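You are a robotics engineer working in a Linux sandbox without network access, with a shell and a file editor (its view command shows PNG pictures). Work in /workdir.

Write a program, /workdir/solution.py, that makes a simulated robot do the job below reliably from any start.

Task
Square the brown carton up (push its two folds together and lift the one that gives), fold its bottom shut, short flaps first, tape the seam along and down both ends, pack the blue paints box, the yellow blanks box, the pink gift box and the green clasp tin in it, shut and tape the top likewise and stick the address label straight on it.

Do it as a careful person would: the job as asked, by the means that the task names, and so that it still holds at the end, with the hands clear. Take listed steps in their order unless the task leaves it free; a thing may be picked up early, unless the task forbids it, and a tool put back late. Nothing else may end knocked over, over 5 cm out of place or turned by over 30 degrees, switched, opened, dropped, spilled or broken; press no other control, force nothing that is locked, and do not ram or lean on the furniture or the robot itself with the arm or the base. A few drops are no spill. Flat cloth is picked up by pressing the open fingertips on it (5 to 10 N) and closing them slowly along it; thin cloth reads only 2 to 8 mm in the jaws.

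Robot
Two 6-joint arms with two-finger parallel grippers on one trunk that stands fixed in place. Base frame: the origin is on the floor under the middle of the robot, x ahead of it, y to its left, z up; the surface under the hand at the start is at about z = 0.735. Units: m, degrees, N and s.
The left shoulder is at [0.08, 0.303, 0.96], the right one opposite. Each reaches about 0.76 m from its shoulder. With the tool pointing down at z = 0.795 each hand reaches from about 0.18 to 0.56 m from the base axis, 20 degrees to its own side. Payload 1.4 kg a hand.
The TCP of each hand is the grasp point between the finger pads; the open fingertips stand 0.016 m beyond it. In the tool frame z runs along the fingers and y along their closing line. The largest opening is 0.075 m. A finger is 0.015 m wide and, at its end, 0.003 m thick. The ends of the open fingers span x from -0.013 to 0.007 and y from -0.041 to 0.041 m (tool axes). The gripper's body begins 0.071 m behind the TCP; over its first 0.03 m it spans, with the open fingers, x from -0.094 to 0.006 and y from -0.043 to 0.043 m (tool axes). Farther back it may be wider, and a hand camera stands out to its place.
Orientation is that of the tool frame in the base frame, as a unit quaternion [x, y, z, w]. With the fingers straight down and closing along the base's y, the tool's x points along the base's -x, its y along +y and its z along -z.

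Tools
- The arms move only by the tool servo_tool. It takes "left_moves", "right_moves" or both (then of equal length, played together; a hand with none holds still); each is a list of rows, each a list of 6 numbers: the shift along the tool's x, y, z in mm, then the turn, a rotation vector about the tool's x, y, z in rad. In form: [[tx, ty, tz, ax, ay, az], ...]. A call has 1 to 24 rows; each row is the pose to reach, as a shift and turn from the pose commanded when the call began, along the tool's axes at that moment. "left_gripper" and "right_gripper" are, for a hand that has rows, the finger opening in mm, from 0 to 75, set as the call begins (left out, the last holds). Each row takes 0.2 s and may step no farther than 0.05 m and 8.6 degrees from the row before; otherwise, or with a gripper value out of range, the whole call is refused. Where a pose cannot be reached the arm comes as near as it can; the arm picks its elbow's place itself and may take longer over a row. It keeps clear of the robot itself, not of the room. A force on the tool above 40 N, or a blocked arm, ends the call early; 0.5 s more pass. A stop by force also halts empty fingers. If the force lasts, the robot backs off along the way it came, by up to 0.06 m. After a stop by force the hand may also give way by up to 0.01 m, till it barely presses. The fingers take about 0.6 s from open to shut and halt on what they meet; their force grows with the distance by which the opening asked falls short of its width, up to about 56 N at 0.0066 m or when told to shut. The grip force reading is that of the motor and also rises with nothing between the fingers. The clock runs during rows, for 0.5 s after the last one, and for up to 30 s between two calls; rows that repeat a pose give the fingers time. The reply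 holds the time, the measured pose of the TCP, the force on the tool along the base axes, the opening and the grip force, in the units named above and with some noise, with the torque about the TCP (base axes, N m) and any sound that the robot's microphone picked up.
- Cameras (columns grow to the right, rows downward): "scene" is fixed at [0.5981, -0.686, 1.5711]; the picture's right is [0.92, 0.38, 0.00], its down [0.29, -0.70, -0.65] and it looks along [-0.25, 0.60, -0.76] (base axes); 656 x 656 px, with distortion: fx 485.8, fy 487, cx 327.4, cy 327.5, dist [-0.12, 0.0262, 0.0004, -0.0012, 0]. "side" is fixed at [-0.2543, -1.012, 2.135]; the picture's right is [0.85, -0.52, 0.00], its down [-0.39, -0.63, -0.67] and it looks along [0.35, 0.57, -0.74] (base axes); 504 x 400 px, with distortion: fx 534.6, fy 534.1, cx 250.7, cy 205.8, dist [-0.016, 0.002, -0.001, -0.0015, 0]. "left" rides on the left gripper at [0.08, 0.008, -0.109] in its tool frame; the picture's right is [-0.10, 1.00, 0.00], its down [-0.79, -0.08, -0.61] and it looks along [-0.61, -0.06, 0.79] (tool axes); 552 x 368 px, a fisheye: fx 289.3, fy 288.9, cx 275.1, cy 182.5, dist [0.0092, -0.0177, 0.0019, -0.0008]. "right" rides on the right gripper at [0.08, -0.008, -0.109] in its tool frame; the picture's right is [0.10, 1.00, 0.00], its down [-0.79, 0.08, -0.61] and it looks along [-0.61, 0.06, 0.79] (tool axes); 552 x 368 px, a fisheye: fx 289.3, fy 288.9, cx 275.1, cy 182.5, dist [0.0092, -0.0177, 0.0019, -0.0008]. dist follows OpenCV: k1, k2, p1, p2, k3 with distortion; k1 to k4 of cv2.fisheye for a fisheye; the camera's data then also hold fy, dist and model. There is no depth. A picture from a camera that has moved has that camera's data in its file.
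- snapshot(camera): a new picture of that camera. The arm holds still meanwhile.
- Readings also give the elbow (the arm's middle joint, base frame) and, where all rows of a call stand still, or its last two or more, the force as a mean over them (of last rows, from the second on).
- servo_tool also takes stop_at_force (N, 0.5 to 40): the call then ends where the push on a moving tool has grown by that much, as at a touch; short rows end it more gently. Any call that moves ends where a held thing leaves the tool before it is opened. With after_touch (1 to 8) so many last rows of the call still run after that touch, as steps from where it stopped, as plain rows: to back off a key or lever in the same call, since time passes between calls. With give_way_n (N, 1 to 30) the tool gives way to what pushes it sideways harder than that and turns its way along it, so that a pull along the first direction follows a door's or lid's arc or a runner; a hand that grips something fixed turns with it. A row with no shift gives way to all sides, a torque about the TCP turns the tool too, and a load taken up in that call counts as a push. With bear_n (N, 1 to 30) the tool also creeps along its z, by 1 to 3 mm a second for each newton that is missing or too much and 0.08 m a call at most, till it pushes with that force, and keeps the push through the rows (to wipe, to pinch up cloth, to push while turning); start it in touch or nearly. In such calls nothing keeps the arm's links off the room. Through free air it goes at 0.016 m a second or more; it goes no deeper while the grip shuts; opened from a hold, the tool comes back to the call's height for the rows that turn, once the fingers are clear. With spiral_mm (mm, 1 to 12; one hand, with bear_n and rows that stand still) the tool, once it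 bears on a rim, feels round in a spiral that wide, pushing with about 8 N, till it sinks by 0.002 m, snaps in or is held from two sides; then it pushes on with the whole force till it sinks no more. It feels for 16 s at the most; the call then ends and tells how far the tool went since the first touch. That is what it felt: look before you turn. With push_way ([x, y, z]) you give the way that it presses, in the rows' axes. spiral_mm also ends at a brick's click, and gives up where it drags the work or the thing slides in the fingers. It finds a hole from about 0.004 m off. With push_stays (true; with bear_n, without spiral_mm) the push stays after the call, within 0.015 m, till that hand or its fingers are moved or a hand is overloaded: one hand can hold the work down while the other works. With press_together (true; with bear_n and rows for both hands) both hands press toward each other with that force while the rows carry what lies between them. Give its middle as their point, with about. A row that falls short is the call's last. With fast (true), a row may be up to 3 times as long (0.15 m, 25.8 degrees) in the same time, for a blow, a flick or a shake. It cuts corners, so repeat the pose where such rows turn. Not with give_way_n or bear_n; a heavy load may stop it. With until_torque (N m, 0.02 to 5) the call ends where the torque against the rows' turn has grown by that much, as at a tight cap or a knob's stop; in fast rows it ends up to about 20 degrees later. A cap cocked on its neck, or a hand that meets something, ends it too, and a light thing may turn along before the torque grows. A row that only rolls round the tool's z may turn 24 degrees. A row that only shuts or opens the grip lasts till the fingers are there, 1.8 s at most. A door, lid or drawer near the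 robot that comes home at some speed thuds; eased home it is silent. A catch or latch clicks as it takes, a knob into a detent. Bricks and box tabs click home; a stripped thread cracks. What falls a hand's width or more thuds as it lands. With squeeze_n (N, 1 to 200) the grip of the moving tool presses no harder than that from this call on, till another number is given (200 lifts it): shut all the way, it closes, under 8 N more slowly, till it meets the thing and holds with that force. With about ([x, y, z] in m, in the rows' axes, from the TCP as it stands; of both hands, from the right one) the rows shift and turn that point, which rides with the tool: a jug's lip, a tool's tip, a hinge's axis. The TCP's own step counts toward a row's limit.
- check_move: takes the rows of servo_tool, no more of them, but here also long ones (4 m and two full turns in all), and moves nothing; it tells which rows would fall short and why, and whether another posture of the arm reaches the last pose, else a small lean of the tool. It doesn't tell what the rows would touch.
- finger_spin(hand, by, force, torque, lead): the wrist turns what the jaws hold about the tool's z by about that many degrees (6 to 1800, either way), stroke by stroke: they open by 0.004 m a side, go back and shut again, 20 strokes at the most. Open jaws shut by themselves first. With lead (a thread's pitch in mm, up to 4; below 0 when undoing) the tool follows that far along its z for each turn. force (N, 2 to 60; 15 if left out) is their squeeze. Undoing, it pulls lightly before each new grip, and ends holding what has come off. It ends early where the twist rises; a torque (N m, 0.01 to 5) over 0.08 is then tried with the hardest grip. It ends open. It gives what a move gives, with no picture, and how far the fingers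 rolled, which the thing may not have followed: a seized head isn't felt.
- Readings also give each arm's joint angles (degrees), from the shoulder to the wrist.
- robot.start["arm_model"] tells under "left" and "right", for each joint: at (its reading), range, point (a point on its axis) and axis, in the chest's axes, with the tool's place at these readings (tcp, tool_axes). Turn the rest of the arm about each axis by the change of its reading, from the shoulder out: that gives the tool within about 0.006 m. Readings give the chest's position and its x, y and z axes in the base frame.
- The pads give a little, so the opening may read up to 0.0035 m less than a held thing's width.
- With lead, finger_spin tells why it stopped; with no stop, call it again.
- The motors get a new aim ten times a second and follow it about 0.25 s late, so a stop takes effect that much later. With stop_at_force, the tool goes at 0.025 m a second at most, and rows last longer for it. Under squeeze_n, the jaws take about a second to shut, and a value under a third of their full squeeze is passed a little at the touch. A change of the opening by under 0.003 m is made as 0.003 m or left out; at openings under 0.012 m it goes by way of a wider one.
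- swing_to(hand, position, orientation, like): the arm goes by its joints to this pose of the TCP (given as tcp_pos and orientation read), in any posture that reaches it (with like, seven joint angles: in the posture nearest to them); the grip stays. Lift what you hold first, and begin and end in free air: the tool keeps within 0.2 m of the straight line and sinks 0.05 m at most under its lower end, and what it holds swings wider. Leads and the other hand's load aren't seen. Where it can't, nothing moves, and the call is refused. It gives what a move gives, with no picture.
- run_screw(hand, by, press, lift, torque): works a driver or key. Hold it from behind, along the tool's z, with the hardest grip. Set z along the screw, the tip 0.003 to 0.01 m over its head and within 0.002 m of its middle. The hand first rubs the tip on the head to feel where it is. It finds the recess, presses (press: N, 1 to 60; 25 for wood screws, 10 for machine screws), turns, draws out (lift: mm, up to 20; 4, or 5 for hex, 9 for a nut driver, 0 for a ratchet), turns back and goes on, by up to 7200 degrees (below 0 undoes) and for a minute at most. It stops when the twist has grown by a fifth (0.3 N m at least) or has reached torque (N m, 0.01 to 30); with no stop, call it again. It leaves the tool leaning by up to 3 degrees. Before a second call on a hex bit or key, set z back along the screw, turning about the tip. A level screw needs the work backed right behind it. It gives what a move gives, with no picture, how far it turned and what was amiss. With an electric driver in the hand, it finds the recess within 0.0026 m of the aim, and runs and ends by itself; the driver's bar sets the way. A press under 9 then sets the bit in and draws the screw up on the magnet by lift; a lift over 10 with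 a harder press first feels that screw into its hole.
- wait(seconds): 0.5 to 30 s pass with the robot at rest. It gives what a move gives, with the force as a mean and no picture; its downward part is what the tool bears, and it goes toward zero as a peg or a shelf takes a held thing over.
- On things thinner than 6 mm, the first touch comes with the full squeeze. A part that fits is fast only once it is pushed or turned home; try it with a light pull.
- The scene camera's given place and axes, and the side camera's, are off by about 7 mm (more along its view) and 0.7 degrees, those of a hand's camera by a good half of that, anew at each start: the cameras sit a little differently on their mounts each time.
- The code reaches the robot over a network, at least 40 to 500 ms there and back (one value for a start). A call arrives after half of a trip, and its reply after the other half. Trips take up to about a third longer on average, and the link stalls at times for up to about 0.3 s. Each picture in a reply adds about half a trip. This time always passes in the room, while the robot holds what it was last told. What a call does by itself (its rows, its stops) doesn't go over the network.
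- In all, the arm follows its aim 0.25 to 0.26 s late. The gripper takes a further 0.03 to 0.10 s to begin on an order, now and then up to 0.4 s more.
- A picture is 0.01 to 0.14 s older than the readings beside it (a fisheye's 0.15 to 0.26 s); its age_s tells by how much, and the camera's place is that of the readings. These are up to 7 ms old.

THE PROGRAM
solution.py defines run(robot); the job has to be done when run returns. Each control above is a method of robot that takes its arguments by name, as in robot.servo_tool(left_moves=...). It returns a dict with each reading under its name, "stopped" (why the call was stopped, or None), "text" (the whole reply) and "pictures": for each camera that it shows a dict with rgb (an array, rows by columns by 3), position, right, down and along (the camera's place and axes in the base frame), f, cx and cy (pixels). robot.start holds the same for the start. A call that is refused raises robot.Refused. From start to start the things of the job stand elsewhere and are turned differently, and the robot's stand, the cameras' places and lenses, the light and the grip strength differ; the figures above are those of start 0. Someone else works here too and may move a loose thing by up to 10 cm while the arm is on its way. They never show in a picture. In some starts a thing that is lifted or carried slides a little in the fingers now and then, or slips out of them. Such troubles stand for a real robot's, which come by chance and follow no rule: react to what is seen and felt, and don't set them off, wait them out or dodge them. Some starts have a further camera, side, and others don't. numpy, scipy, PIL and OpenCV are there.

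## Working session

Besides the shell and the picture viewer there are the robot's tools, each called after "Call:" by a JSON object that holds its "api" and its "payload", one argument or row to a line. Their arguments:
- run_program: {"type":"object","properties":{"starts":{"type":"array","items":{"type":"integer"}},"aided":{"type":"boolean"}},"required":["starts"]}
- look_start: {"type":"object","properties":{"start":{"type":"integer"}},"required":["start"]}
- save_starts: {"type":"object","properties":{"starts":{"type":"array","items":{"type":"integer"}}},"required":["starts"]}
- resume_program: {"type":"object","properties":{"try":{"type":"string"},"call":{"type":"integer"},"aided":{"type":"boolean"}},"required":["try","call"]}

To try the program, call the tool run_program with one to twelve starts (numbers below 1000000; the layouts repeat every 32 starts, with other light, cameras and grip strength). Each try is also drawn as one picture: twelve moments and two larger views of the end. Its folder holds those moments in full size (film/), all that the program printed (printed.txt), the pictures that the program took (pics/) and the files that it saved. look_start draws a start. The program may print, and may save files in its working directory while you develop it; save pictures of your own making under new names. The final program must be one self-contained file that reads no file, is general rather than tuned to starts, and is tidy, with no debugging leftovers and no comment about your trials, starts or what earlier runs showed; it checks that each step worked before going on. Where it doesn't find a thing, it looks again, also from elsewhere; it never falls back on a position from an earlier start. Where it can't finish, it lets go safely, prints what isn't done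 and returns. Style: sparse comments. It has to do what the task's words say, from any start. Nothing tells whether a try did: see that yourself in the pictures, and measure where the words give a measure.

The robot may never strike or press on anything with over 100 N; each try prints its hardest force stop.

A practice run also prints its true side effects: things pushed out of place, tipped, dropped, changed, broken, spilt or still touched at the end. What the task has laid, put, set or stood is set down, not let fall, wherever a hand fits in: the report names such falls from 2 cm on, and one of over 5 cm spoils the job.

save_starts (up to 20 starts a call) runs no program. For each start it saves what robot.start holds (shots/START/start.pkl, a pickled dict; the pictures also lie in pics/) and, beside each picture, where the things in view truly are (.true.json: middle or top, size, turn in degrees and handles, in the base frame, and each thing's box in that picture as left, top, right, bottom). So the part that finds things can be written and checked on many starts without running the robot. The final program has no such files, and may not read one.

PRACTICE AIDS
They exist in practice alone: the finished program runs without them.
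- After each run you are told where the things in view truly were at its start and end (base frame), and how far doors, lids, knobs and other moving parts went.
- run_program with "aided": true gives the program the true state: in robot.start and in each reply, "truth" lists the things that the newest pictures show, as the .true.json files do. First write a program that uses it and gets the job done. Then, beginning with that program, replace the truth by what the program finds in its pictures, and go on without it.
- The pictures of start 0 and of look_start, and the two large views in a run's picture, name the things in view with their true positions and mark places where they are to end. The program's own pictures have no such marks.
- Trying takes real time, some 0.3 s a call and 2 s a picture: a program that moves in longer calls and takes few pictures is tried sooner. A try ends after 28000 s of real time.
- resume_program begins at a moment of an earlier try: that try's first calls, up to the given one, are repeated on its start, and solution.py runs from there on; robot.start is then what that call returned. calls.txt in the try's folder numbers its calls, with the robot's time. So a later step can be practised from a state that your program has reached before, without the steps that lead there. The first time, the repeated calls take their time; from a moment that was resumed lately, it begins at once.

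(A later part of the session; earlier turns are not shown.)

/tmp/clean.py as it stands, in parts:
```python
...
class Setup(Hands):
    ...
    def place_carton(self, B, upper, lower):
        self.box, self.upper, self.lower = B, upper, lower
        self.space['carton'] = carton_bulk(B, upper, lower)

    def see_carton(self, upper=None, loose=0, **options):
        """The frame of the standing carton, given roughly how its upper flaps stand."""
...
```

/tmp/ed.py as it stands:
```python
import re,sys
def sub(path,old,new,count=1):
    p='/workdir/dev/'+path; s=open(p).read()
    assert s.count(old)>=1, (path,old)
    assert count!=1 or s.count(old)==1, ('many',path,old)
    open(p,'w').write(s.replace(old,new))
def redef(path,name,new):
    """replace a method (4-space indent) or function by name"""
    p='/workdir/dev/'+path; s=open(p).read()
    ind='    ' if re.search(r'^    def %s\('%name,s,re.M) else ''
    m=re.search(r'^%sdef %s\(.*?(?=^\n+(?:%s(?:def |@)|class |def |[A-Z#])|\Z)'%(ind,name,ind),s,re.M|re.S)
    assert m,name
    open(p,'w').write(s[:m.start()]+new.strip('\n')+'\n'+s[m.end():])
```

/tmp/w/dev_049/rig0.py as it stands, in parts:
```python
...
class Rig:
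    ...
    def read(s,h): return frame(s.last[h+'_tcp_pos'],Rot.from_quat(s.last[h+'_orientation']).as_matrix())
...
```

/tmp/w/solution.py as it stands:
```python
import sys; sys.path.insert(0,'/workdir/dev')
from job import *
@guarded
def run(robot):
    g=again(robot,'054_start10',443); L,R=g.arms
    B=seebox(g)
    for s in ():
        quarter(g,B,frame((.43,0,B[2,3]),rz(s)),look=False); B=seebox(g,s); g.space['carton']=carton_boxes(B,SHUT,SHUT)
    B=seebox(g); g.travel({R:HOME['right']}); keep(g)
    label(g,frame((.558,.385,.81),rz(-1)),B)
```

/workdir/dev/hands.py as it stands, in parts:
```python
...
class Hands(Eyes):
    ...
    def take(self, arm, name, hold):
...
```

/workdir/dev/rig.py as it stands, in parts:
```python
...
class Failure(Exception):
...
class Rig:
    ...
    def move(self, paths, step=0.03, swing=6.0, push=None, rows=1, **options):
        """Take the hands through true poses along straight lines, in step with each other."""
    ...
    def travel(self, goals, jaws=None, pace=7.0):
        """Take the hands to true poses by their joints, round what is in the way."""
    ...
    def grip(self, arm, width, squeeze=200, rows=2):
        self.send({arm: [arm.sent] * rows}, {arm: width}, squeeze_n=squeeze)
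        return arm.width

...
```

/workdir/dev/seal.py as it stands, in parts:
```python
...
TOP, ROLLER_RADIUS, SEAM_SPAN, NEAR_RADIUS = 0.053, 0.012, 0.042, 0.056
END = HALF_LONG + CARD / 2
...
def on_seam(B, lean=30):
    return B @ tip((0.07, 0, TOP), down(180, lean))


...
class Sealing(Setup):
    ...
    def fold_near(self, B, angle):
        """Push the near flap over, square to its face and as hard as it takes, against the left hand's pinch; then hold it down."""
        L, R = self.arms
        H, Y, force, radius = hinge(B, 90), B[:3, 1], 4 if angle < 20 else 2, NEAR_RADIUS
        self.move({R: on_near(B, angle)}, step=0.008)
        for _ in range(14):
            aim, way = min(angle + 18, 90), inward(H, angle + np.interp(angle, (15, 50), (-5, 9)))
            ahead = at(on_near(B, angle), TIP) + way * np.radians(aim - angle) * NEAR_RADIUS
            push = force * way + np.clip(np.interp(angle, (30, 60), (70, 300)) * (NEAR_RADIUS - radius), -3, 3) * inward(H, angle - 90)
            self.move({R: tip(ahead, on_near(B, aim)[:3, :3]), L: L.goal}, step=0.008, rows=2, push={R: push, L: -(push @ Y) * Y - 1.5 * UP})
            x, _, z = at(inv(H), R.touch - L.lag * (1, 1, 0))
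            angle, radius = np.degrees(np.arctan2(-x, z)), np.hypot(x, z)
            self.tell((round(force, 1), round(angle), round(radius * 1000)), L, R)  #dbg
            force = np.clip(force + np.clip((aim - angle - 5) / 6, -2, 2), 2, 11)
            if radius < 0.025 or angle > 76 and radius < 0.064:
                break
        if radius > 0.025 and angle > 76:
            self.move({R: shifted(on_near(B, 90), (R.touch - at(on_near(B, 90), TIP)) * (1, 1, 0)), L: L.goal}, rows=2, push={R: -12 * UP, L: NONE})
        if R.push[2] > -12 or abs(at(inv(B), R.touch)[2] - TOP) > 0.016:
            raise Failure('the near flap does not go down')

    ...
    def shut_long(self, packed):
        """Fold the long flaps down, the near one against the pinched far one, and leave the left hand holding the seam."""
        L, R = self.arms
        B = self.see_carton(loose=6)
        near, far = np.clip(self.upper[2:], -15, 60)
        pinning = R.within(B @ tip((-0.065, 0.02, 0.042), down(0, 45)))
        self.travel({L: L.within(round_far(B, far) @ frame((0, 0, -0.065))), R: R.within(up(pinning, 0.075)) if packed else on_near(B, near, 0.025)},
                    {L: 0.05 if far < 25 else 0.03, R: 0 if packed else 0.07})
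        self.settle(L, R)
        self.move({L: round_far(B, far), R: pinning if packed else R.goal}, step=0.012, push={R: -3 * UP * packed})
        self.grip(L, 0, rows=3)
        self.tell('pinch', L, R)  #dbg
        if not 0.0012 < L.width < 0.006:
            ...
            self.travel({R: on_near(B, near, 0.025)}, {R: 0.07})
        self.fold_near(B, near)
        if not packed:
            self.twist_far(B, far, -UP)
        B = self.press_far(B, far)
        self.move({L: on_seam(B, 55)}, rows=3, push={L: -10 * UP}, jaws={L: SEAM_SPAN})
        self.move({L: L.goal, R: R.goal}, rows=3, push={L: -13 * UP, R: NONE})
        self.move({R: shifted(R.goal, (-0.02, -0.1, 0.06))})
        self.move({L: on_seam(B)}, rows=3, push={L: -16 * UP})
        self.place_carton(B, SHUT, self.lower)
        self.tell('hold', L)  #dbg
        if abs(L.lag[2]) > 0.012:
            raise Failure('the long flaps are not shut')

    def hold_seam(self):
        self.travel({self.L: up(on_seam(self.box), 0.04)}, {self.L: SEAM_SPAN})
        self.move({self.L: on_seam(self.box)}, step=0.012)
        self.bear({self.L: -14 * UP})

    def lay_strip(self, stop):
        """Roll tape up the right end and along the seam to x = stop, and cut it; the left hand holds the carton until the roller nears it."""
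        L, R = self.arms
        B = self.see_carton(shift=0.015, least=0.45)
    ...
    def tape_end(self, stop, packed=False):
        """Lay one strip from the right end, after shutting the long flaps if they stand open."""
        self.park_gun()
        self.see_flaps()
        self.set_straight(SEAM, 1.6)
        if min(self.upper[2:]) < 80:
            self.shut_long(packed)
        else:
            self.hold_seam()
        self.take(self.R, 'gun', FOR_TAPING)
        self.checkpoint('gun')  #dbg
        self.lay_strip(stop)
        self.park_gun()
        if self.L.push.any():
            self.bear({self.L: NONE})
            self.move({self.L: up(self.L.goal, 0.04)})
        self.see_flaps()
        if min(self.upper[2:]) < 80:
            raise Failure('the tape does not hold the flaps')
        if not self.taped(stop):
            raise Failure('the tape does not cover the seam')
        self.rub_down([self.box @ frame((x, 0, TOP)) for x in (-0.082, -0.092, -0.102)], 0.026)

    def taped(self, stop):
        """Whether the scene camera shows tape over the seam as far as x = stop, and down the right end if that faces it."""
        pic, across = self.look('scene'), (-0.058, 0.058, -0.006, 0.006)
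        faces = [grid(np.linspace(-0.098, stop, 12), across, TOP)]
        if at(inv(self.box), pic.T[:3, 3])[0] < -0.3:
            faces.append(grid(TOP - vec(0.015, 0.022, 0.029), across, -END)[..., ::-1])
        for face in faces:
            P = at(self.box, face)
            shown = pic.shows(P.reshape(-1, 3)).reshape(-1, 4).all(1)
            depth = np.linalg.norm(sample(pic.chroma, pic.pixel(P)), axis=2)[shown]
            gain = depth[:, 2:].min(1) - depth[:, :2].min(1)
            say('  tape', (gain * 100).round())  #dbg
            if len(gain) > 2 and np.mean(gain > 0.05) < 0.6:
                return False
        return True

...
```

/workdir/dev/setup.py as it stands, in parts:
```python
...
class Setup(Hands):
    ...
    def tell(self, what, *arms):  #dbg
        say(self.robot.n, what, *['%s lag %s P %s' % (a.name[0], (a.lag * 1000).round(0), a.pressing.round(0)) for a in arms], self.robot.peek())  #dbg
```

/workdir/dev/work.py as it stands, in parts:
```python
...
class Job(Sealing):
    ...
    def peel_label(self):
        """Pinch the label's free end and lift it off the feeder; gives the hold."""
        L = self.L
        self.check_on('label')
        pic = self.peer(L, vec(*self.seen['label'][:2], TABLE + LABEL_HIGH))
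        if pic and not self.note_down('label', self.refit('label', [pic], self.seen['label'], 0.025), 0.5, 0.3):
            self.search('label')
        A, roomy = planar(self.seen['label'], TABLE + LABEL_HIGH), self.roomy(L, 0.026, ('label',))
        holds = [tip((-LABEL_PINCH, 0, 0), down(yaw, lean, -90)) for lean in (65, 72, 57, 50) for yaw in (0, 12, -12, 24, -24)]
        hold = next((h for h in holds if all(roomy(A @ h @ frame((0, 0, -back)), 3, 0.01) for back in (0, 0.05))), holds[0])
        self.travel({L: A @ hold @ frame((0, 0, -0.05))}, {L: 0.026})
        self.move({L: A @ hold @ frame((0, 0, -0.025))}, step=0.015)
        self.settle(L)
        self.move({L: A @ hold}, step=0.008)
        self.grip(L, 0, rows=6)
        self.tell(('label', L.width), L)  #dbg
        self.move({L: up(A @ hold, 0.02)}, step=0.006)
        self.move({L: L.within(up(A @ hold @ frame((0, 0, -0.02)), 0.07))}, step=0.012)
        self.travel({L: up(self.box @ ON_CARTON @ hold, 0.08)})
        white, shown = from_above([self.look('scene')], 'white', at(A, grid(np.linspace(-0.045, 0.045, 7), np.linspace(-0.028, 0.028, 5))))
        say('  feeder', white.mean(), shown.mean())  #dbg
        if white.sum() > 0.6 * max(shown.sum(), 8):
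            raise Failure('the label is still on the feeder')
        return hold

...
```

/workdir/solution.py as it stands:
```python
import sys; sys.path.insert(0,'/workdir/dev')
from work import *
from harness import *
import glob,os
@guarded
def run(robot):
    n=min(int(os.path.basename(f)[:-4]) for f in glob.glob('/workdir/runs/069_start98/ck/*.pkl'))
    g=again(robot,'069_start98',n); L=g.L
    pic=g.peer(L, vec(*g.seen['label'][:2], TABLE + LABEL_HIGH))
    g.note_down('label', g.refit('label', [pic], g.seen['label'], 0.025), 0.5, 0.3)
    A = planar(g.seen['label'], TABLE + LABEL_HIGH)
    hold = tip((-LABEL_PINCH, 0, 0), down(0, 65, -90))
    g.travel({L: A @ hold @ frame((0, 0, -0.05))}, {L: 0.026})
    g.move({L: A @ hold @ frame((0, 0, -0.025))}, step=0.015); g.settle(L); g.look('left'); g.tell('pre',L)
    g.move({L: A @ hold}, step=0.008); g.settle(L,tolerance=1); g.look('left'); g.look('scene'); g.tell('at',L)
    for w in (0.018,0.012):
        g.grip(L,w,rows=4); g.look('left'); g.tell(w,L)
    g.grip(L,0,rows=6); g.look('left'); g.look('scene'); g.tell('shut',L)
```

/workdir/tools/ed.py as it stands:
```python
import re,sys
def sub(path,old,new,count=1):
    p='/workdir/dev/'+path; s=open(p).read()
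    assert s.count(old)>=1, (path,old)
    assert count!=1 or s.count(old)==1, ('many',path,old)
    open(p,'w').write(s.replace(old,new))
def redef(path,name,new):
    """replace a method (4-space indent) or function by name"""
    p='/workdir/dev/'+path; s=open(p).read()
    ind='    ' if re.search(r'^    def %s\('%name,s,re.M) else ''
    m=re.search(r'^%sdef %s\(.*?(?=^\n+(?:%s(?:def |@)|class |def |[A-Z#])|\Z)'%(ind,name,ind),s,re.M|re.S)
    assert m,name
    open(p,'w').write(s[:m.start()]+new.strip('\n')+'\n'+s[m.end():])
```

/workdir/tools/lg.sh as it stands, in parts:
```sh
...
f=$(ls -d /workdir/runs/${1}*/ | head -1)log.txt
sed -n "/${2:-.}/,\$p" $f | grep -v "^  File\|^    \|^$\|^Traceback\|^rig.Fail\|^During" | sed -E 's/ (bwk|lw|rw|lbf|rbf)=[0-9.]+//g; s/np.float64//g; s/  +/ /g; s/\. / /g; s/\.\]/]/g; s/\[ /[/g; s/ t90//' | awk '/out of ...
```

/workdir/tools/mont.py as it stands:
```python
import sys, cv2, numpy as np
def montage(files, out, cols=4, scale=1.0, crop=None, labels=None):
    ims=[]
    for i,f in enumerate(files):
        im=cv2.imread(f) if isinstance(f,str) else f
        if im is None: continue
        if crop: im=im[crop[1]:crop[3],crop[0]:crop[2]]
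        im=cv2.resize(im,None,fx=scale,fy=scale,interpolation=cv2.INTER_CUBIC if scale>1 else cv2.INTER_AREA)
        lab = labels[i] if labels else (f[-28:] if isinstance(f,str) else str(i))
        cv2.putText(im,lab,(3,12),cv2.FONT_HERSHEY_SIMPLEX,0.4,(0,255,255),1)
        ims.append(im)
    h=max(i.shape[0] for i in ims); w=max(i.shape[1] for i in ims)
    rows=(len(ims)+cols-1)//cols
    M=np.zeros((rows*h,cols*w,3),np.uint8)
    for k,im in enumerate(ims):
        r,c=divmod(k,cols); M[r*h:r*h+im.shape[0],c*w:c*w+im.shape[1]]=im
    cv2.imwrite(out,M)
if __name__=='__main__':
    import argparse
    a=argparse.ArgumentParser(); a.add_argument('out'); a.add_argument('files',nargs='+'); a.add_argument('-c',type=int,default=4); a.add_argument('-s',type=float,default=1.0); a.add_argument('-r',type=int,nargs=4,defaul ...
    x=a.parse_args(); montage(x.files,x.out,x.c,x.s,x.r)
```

```bash
cd /workdir && cut -c1-120 runs/070_start98/log.txt | head -14; ls runs/070_start98/snaps/*.png; python3 tools/mont.py /tmp/m.png $(ls runs/070_start98/snaps/*left.png | tail -5) -c 3 -s 2.0 -r 150 60 410 260; python3 tools/mont.py /tmp/m2.png $(ls runs/070_start98/snaps/*scene.png) -c 2 -s 5 -r 420 180 540 280
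```

```text
76 saw label [0.587 0.356 7.298] 0.82/188 err [-9.1  2.2  0.3]
81 pre l lag [-2. -1. -1.] P [ 2.  0. -1.] 
85 at l lag [-2. -0. -1.] P [ 1.  0. -0.] 
87 0.018 l lag [-1.  0. -2.] P [0. 0. 0.] 
89 0.012 l lag [1. 1. 1.] P [-1. -0.  0.] 
92 shut l lag [ 7.  2. 13.] P [-2. -0. -1.] 
real time 23
runs/070_start98/snaps/0076_left.png
runs/070_start98/snaps/0081_left.png
runs/070_start98/snaps/0084_left.png
runs/070_start98/snaps/0085_scene.png
runs/070_start98/snaps/0087_left.png
runs/070_start98/snaps/0089_left.png
runs/070_start98/snaps/0091_left.png
runs/070_start98/snaps/0092_scene.png
```

View /tmp/m.png

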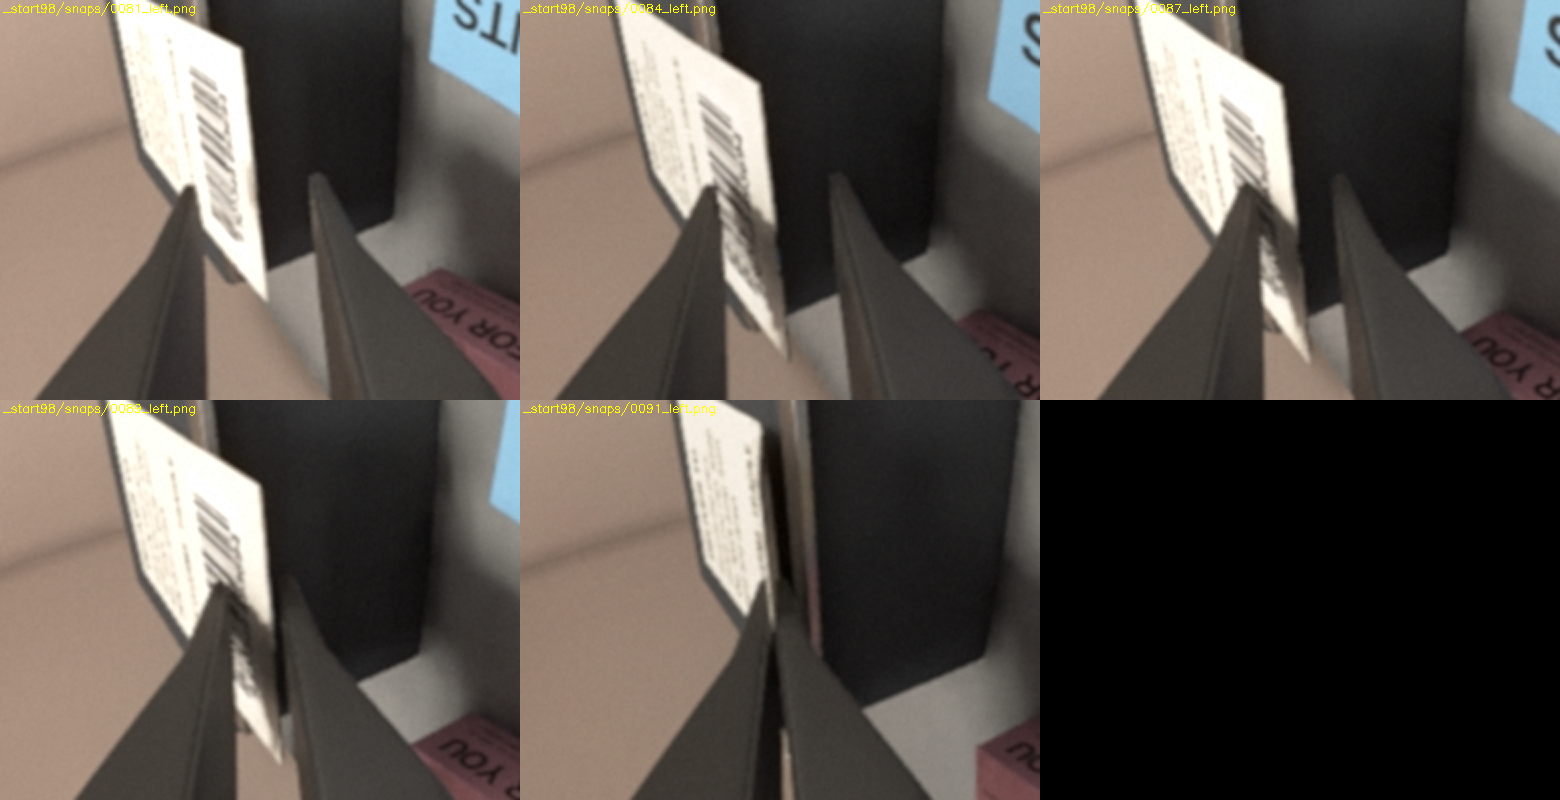

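View /tmp/m2.png

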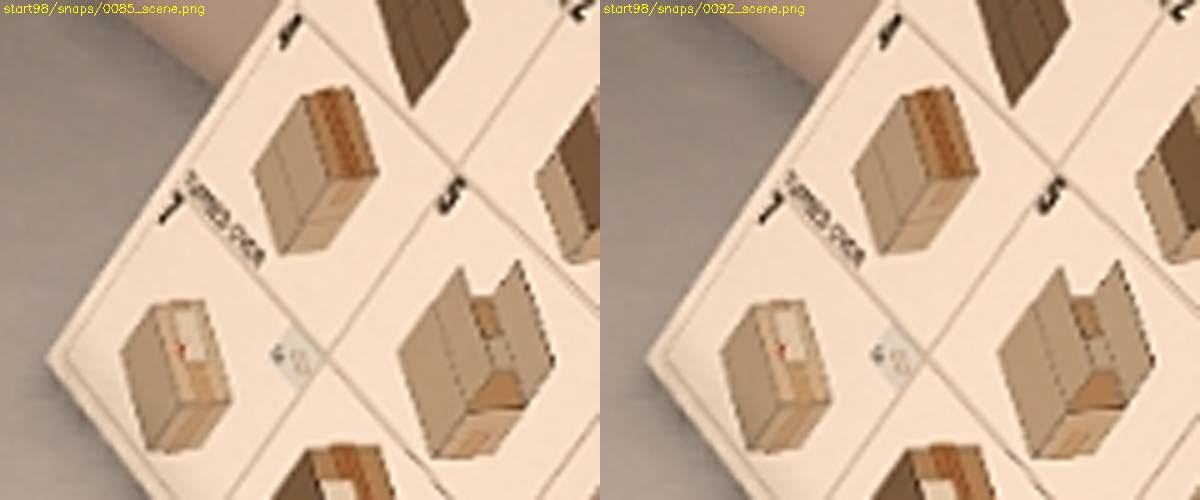

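```bash
cd /workdir && cat > /tmp/e2.py <<'EOF'
exec(open('/workdir/tools/ed.py').read())
sub('work.py',"""        self.move({L: A @ hold}, step=0.008)
        self.grip(L, 0, rows=6)
""","""        self.move({L: [A @ hold, up(A @ hold, -0.022 * hold[2, 2])]}, step=0.008, rows=2)
        self.grip(L, 0, rows=6)
""")
sub('work.py',"self.move({L: up(A @ hold, 0.02)}, step=0.006)","self.move({L: up(A @ hold, 0.025)}, step=0.006)")
redef('seal.py','hold_seam','''
    def hold_seam(self):
        """Press the long flaps down, one under each finger of the left hand, once their creases are broken."""
        L, T = self.L, on_seam(self.box)
        self.travel({L: up(T, 0.06)}, {L: 0.066})
        self.move({L: up(T, 0.018)}, step=0.008, push={L: -2 * UP})
        self.move({L: T}, rows=5, jaws={L: SEAM_SPAN}, push={L: -9 * UP})
''')
sub('seal.py','''        self.move({L: on_seam(B)}, rows=3, push={L: -16 * UP})
        self.place_carton(B, SHUT, self.lower)
        self.tell('hold', L)  #dbg
        if abs(L.lag[2]) > 0.012:
            raise Failure('the long flaps are not shut')
''','')
sub('seal.py','''        if min(self.upper[2:]) < 80:
            self.shut_long(packed)
        else:
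            self.hold_seam()
        self.take(self.R, 'gun', FOR_TAPING)
''','''        if min(self.upper[2:]) < 38:
            self.shut_long(packed)
        else:
            self.hold_seam()
        self.move({self.L: on_seam(self.box)}, rows=3, push={self.L: -16 * UP})
        self.tell('hold', self.L)  #dbg
        if abs(self.L.lag[2]) > 0.012:
            raise Failure('the long flaps are not shut')
        self.place_carton(self.box, SHUT, self.lower)
        self.see_carton(shift=0.02, least=0.45)
        self.take(self.R, 'gun', FOR_TAPING)
''')
sub('seal.py',"""        L, R = self.arms
        B = self.see_carton(shift=0.015, least=0.45)
        X, wall, held = B[:3, 0], -END - ROLLER_RADIUS, L.goal
""","""        (L, R), B = self.arms, self.box
        X, wall, held = B[:3, 0], -END - ROLLER_RADIUS, L.goal
""")
sub('seal.py',"""        for face in faces:
""","""        for face, least in zip(faces, (0.08, 0.015)):
""")
sub('seal.py',"np.mean(gain > 0.05)","np.mean(gain > least)")
sub('seal.py',"near, far = np.clip(self.upper[2:], -15, 60)","near, far = np.clip(self.upper[2:], -15, 52)")
EOF
python3 /tmp/e2.py && sed -n '/def shut_long/,/def lay_strip/p' dev/seal.py | head -50; grep -hE "^  tape" runs/06[3-8]*/log.txt | awk 'NF>6{print $2,$3,$8}' | tr '\n' ' ' | cut -c1-400; grep -n "stow ('pink'" -B12 -A26 runs/069_start98/log.txt | grep -vE "^[0-9]+- +[~^Frs]" | cut -c1-130| sed 's/np.float64//g' | head -40
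```

```text
    def shut_long(self, packed):
        """Fold the long flaps down, the near one against the pinched far one, and leave the left hand holding the seam."""
        L, R = self.arms
        B = self.see_carton(loose=6)
        near, far = np.clip(self.upper[2:], -15, 52)
        pinning = R.within(B @ tip((-0.065, 0.02, 0.042), down(0, 45)))
        self.travel({L: L.within(round_far(B, far) @ frame((0, 0, -0.065))), R: R.within(up(pinning, 0.075)) if packed else on_near(B, near, 0.025)},
                    {L: 0.05 if far < 25 else 0.03, R: 0 if packed else 0.07})
        self.settle(L, R)
        self.move({L: round_far(B, far), R: pinning if packed else R.goal}, step=0.012, push={R: -3 * UP * packed})
        self.grip(L, 0, rows=3)
        self.tell('pinch', L, R)  #dbg
        if not 0.0012 < L.width < 0.006:
            raise Failure('the far flap is not pinched')
        if packed:
            self.twist_far(B, far, -3 * UP)
            self.move({R: R.within(up(pinning, 0.033) @ frame((0, 0, -0.07)))}, push={R: NONE})
            self.place_carton(B, (90, 90, near, 38), self.lower)
            self.travel({R: on_near(B, near, 0.025)}, {R: 0.07})
        self.fold_near(B, near)
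        if not packed:
            self.twist_far(B, far, -UP)
        B = self.press_far(B, far)
        self.move({L: on_seam(B, 55)}, rows=3, push={L: -10 * UP}, jaws={L: SEAM_SPAN})
        self.move({L: L.goal, R: R.goal}, rows=3, push={L: -13 * UP, R: NONE})
        self.move({R: shifted(R.goal, (-0.02, -0.1, 0.06))})

    def hold_seam(self):
        """Press the long flaps down, one under each finger of the left hand, once their creases are broken."""
        L, T = self.L, on_seam(self.box)
        self.travel({L: up(T, 0.06)}, {L: 0.066})
        self.move({L: up(T, 0.018)}, step=0.008, push={L: -2 * UP})
        self.move({L: T}, rows=5, jaws={L: SEAM_SPAN}, push={L: -9 * UP})

    def lay_strip(self, stop):
[14. 17. 36. [11. 13. 23. [ 9. 25. [ 9. 17. [55. 54. 57. [56. 55. 56. [55. 56. 57. [54. 55. 56. [53. 52. 56. [51. 51. 51. [53. 51. 57. [49. 51. 51. 
190-403 out l lag [ 2. -2.  4.] P [-0.  1.  0.] 
191-  inside blue 89.56653
192-== checkpoint 404 blue
193-409 saw yellow [ 0.337  0.316 32.846] 0.99/98 err [-14.3   2.   -0.2]
194-414 took yellow 0.049 [ 0.     0.001 -0.001]
195-416 carton [ 0.44  -0.008] [112.  -0.  -1.   1.   2.  -2.] 0.96/172 shown 0.99 | C[0.528, 0.02, 0.787] y-69 t90 bbfk=90.2 bwk=
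196-423 in l lag [-0.  1. -0.] P [-0.  0.  1.] 
197-424 set l lag [-0.  2.  0.] P [-0.  0.  0.] 
198-426 out l lag [ 5. -1.  2.] P [-1.  1.  1.] 
199-  inside yellow 61.423164
200-== checkpoint 427 yellow
201-432 saw pink [ 0.491  0.422 24.3  ] 0.74/67 err [-3.5  2.2  1.3]
202:!! stow ('pink',) the pink gift box is not where it was
203-t recent call last):
214-rig.Failure: the pink gift box is not where it was
215-
216-slide pink [-0.087 -0.025  0.   ] [15.613 41.025 98.611 21.518  0.227 -0.136]
217-444 saw pink [ 0.397  0.399 27.418] 0.94/34 err [-18.6  -0.3   4.4]
218-448 saw pink [ 0.404  0.398 23.299] 1.00/94 err [-11.7  -0.5   0.3]
219-454 took pink 0.0483 [-0.     0.001 -0.002]
220-456 carton [ 0.439 -0.008] [111.  -0.  -1.   0.   2.  -2.] 0.94/169 shown 0.99 | C[0.527, 0.019, 0.787] y-69 t90 bbfk=90.2 bwk
221-462 in l lag [ 3. -0.  0.] P [-0.  0. -0.] 
222-463 set l lag [ 1.  2. -1.] P [-1.  0.  1.] 
223-465 out l lag [ 7. -3.  3.] P [-1.  1.  1.] 
224-  inside pink 57.295914
225-== checkpoint 466 pink
226-471 saw green [ 0.319 -0.436  0.   ] 0.83/76 err [-14.2  -1.9  -0. ]
227-476 took green 0.0458 [-0.001 -0.001 -0.001]
228-478 carton [ 0.441 -0.008] [112.  -1.  -1.   1.   2.  -3.] 0.99/90 shown 0.51 | C[0.529, 0.02, 0.787] y-69 t90 bwk=90.9 lw=89.
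```

```bash
cd /workdir && sed -i 's/zip(faces, (0.08, 0.015))/zip(faces, (0.05, 0.015))/' dev/seal.py && (python3 tools/dry.py work Job "$(cat /tmp/all.txt)" 1 4 | cut -c1-300) && python3 tools/build.py clean && wc solution.py && python3 -c "import solution" && grep -n "say(\|harness\|#dbg" solution.py | head
```

```text
1 966s/10s peel_label:l:fixed=-5 
4 892s/11s peel_label:l:fixed=-5 
unused: []
twice: {'SHAPES', 'BULK'} lines 2131 longest 155
  2131  13546 106568 solution.py
```

Call:
{"api": "run_program", "payload": {
  "starts": [102,111],
  "aided": false
}}

```text
start 102: the program ran to its end; ended at 753 s after 449 calls; force stops 0; side effects: none; picture: runs/071_start102/film.png
truly, at the start (base frame, m): blue paints box middle [0.506, 0.427, 0.754], turned 167.0 degrees; brown carton inside top [0.489, 0.224, 0.813], turned -83.0 degrees; yellow blanks box middle [0.409, 0.4, 0.752], turned -86.0 degrees; pink gift box middle [0.446, 0.547, 0.749], turned 120.0 degrees; green clasp tin middle [0.581, -0.476, 0.752], turned 93.0 degrees; address label middle [0.62, 0.466, 0.81], turned -98.0 degrees; brown carton back bottom flap middle [0.463, 0.069, 0.746], turned to 0.0 degrees (shut 90.0, open 0.0); brown carton right bottom flap middle [0.471, 0.035, 0.739], turned to -0.0 degrees (shut 90.0, open 0.0); brown carton front bottom flap middle [0.445, 0.218, 0.737], turned to 0.0 degrees (shut 90.0, open 0.0); brown carton back wall middle [0.551, 0.08, 0.746], turned to 178.0 degrees (shut 90.0, open 0.0); brown carton right wall middle [0.556, 0.045, 0.739], turned to 2.0 degrees (shut 90.0, open 0.0); brown carton left bottom flap middle [0.444, 0.253, 0.743], turned to 0.0 degrees (shut 90.0, open 0.0); brown carton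 left wall middle [0.529, 0.264, 0.743], turned to 2.0 degrees (shut 90.0, open 0.0); brown carton right top flap middle [0.64, 0.056, 0.739], turned to -0.0 degrees (shut 90.0, open 0.0); brown carton back top flap middle [0.639, 0.091, 0.746], turned to 0.0 degrees (shut 90.0, open 0.0)
truly, at the end (base frame, m): brown carton middle [0.46, 0.021, 0.861], turned 121.0 degrees; blue paints box middle [0.506, 0.427, 0.754], turned 167.0 degrees; brown carton inside top [0.394, -0.018, 0.906], turned 121.0 degrees; yellow blanks box middle [0.409, 0.4, 0.752], turned -86.0 degrees; pink gift box middle [0.446, 0.547, 0.749], turned 120.0 degrees; green clasp tin middle [0.581, -0.476, 0.752], turned 93.0 degrees; address label middle [0.62, 0.466, 0.81], turned -98.0 degrees; brown carton right wall middle [0.335, 0.081, 0.861], turned to 87.5 degrees (shut 90.0, open 0.0); brown carton back bottom flap middle [0.351, -0.036, 0.935], turned to 53.2 degrees (shut 90.0, open 0.0); brown carton right bottom flap middle [0.354, 0.047, 0.908], turned to 90.9 degrees (shut 90.0, open 0.0); brown carton left bottom flap middle [0.432, -0.078, 0.907], turned to 91.1 degrees (shut 90.0, open 0.0); brown carton back wall middle [0.325, -0.052, 0.861], turned to 92.5 degrees (shut 90.0, open 0.0); brown carton left wall middle [0.45, -0.112, 0.861], turned to 87.5 degrees (shut 90.0, open 0.0); brown carton right top flap middle [0.336, 0.08, 0.777], turned to 1.4 degrees (shut 90.0, open 0.0); brown carton front bottom flap middle [0.447, 0.013, 0.947], turned to 23.3 degrees (shut 90.0, open 0.0); brown carton back top flap middle [0.326, -0.052, 0.773], turned to 1.4 degrees (shut 90.0, open 0.0)
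truly, parts that move: brown carton back bottom flap turns from 90 (shut) to 0 (open) degrees: 0 at the start, -14.9 to 90.8 on the way, 53.2 at the end; brown carton right bottom flap turns from 90 (shut) to 0 (open) degrees: -0 at the start, -0 to 169.8 on the way, 90.9 at the end; brown carton front bottom flap turns from 90 (shut) to 0 (open) degrees: 0 at the start, -3 to 38.3 on the way, 23.3 at the end; brown carton back wall turns from 90 (shut) to 0 (open) degrees: 178 at the start, 45 to 178 on the way, 92.5 at the end; brown carton right wall turns from 90 (shut) to 0 (open) degrees: 2 at the start, 2 to 135 on the way, 87.5 at the end; brown carton left bottom flap turns from 90 (shut) to 0 (open) degrees: 0 at the start, 0 to 171.7 on the way, 91.1 at the end; brown carton left wall turns from 90 (shut) to 0 (open) degrees: 2 at the start, 2 to 135 on the way, 87.5 at the end; brown carton right top flap turns from 90 (shut) to 0 (open) degrees: -0 at the start, -0 to 1.7 on the way, 1.4 at the end
Stopped because the carton is not as it should be. Not done: shutting and taping the bottom; turning the carton upright; packing; shutting and taping the top; putting the tape gun back; labelling.

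start 111: the program ran to its end; ended at 1295 s after 785 calls; force stops 0; side effects: none; picture: runs/071_start111/film.png
truly, at the start (base frame, m): brown carton middle [0.479, 0.219, 0.737], turned -85.0 degrees; blue paints box middle [0.721, 0.328, 0.754], turned -168.0 degrees; brown carton inside top [0.434, 0.215, 0.813], turned -85.0 degrees; yellow blanks box middle [0.428, 0.571, 0.752], turned 84.0 degrees; pink gift box middle [0.444, 0.447, 0.749], turned -104.0 degrees; green clasp tin middle [0.407, -0.383, 0.752], turned -133.0 degrees; address label middle [0.564, 0.503, 0.81], turned -117.0 degrees; brown carton back bottom flap middle [0.402, 0.062, 0.746], turned to 0.0 degrees (shut 90.0, open 0.0); brown carton right bottom flap middle [0.409, 0.028, 0.739], turned to -0.0 degrees (shut 90.0, open 0.0); brown carton left bottom flap middle [0.391, 0.247, 0.743], turned to 0.0 degrees (shut 90.0, open 0.0); brown carton front bottom flap middle [0.39, 0.212, 0.737], turned to 0.0 degrees (shut 90.0, open 0.0); brown carton back wall middle [0.491, 0.069, 0.746], turned to 178.0 degrees (shut 90.0, open 0.0); brown carton left wall middle [0.476, 0.254, 0.743], turned to 2.0 degrees (shut 90.0, open 0.0); brown carton right wall middle [0.494, 0.034, 0.739], turned to 2.0 degrees (shut 90.0, open 0.0); brown carton left top flap middle [0.56, 0.261, 0.743], turned to 0.0 degrees (shut 90.0, open 0.0); label feeder middle [0.587, 0.491, 0.772], turned -117.0 degrees
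truly, at the end (base frame, m): brown carton middle [0.361, -0.025, 0.787], turned 113.0 degrees; blue paints box middle [0.444, 0.072, 0.761], turned -66.0 degrees; brown carton inside top [0.431, 0.004, 0.743], turned 113.0 degrees; yellow blanks box middle [0.375, 0.04, 0.759], turned 114.0 degrees; pink gift box middle [0.382, 0.047, 0.79], turned -67.0 degrees; green clasp tin middle [0.464, -0.008, 0.758], turned 129.0 degrees; address label middle [0.464, 0.015, 0.84], turned -155.0 degrees; brown carton right wall middle [0.389, 0.105, 0.787], turned to 91.8 degrees (shut 90.0, open 0.0); brown carton left top flap middle [0.462, -0.065, 0.833], turned to 91.6 degrees (shut 90.0, open 0.0); brown carton front top flap middle [0.396, -0.01, 0.838], turned to 90.0 degrees (shut 90.0, open 0.0); brown carton left wall middle [0.476, -0.101, 0.787], turned to 91.8 degrees (shut 90.0, open 0.0); brown carton back top flap middle [0.469, 0.015, 0.838], turned to 90.1 degrees (shut 90.0, open 0.0); brown carton left bottom flap middle [0.462, -0.065, 0.74], turned to 89.7 degrees (shut 90.0, open 0.0); brown carton front bottom flap middle [0.396, -0.01, 0.737], turned to 90.0 degrees (shut 90.0, open 0.0); brown carton back wall middle [0.504, 0.029, 0.787], turned to 88.2 degrees (shut 90.0, open 0.0); label feeder middle [0.587, 0.492, 0.772], turned -117.0 degrees
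truly, parts that move: brown carton back bottom flap turns from 90 (shut) to 0 (open) degrees: 0 at the start, -15.1 to 90.5 on the way, 90 at the end; brown carton right bottom flap turns from 90 (shut) to 0 (open) degrees: -0 at the start, -0 to 172 on the way, 89.7 at the end; brown carton left bottom flap turns from 90 (shut) to 0 (open) degrees: 0 at the start, 0 to 172 on the way, 89.7 at the end; brown carton front bottom flap turns from 90 (shut) to 0 (open) degrees: 0 at the start, -1.3 to 90.3 on the way, 90 at the end; brown carton back wall turns from 90 (shut) to 0 (open) degrees: 178 at the start, 45 to 178 on the way, 88.2 at the end; brown carton left wall turns from 90 (shut) to 0 (open) degrees: 2 at the start, 2 to 135 on the way, 91.8 at the end; brown carton right wall turns from 90 (shut) to 0 (open) degrees: 2 at the start, 2 to 135 on the way, 91.8 at the end; brown carton left top flap turns from 90 (shut) to 0 (open) degrees: 0 at the start, 0 to 172 on the way, 91.6 at the end
The carton is packed, sealed and labelled.
```

View /workdir/runs/071_start111/film.png

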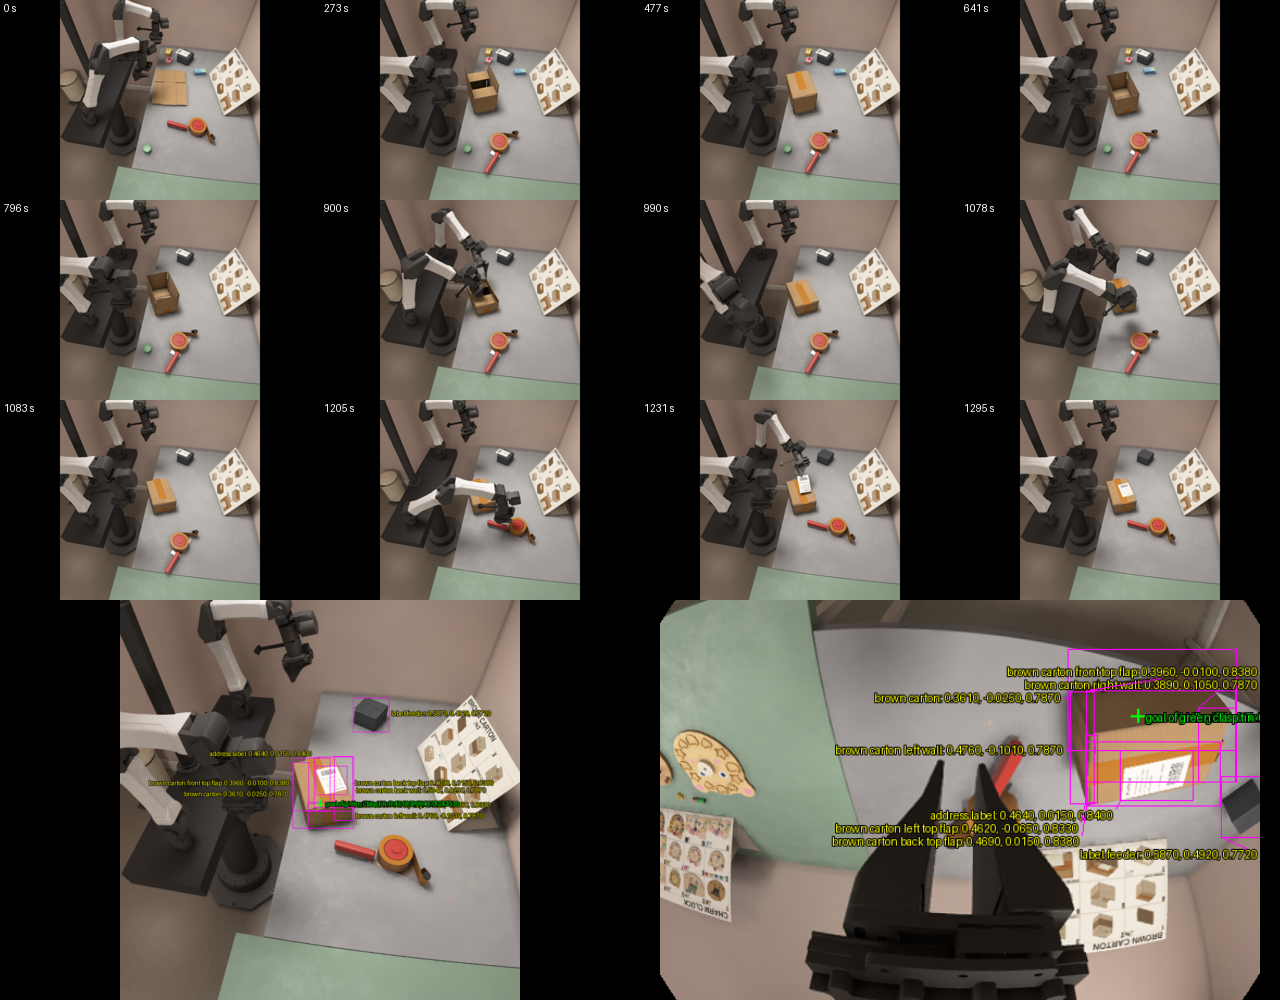

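```bash
cd /workdir && cp solution.py old/clean_071.py && python3 tools/build.py dbg
```

```text
(no output)
```

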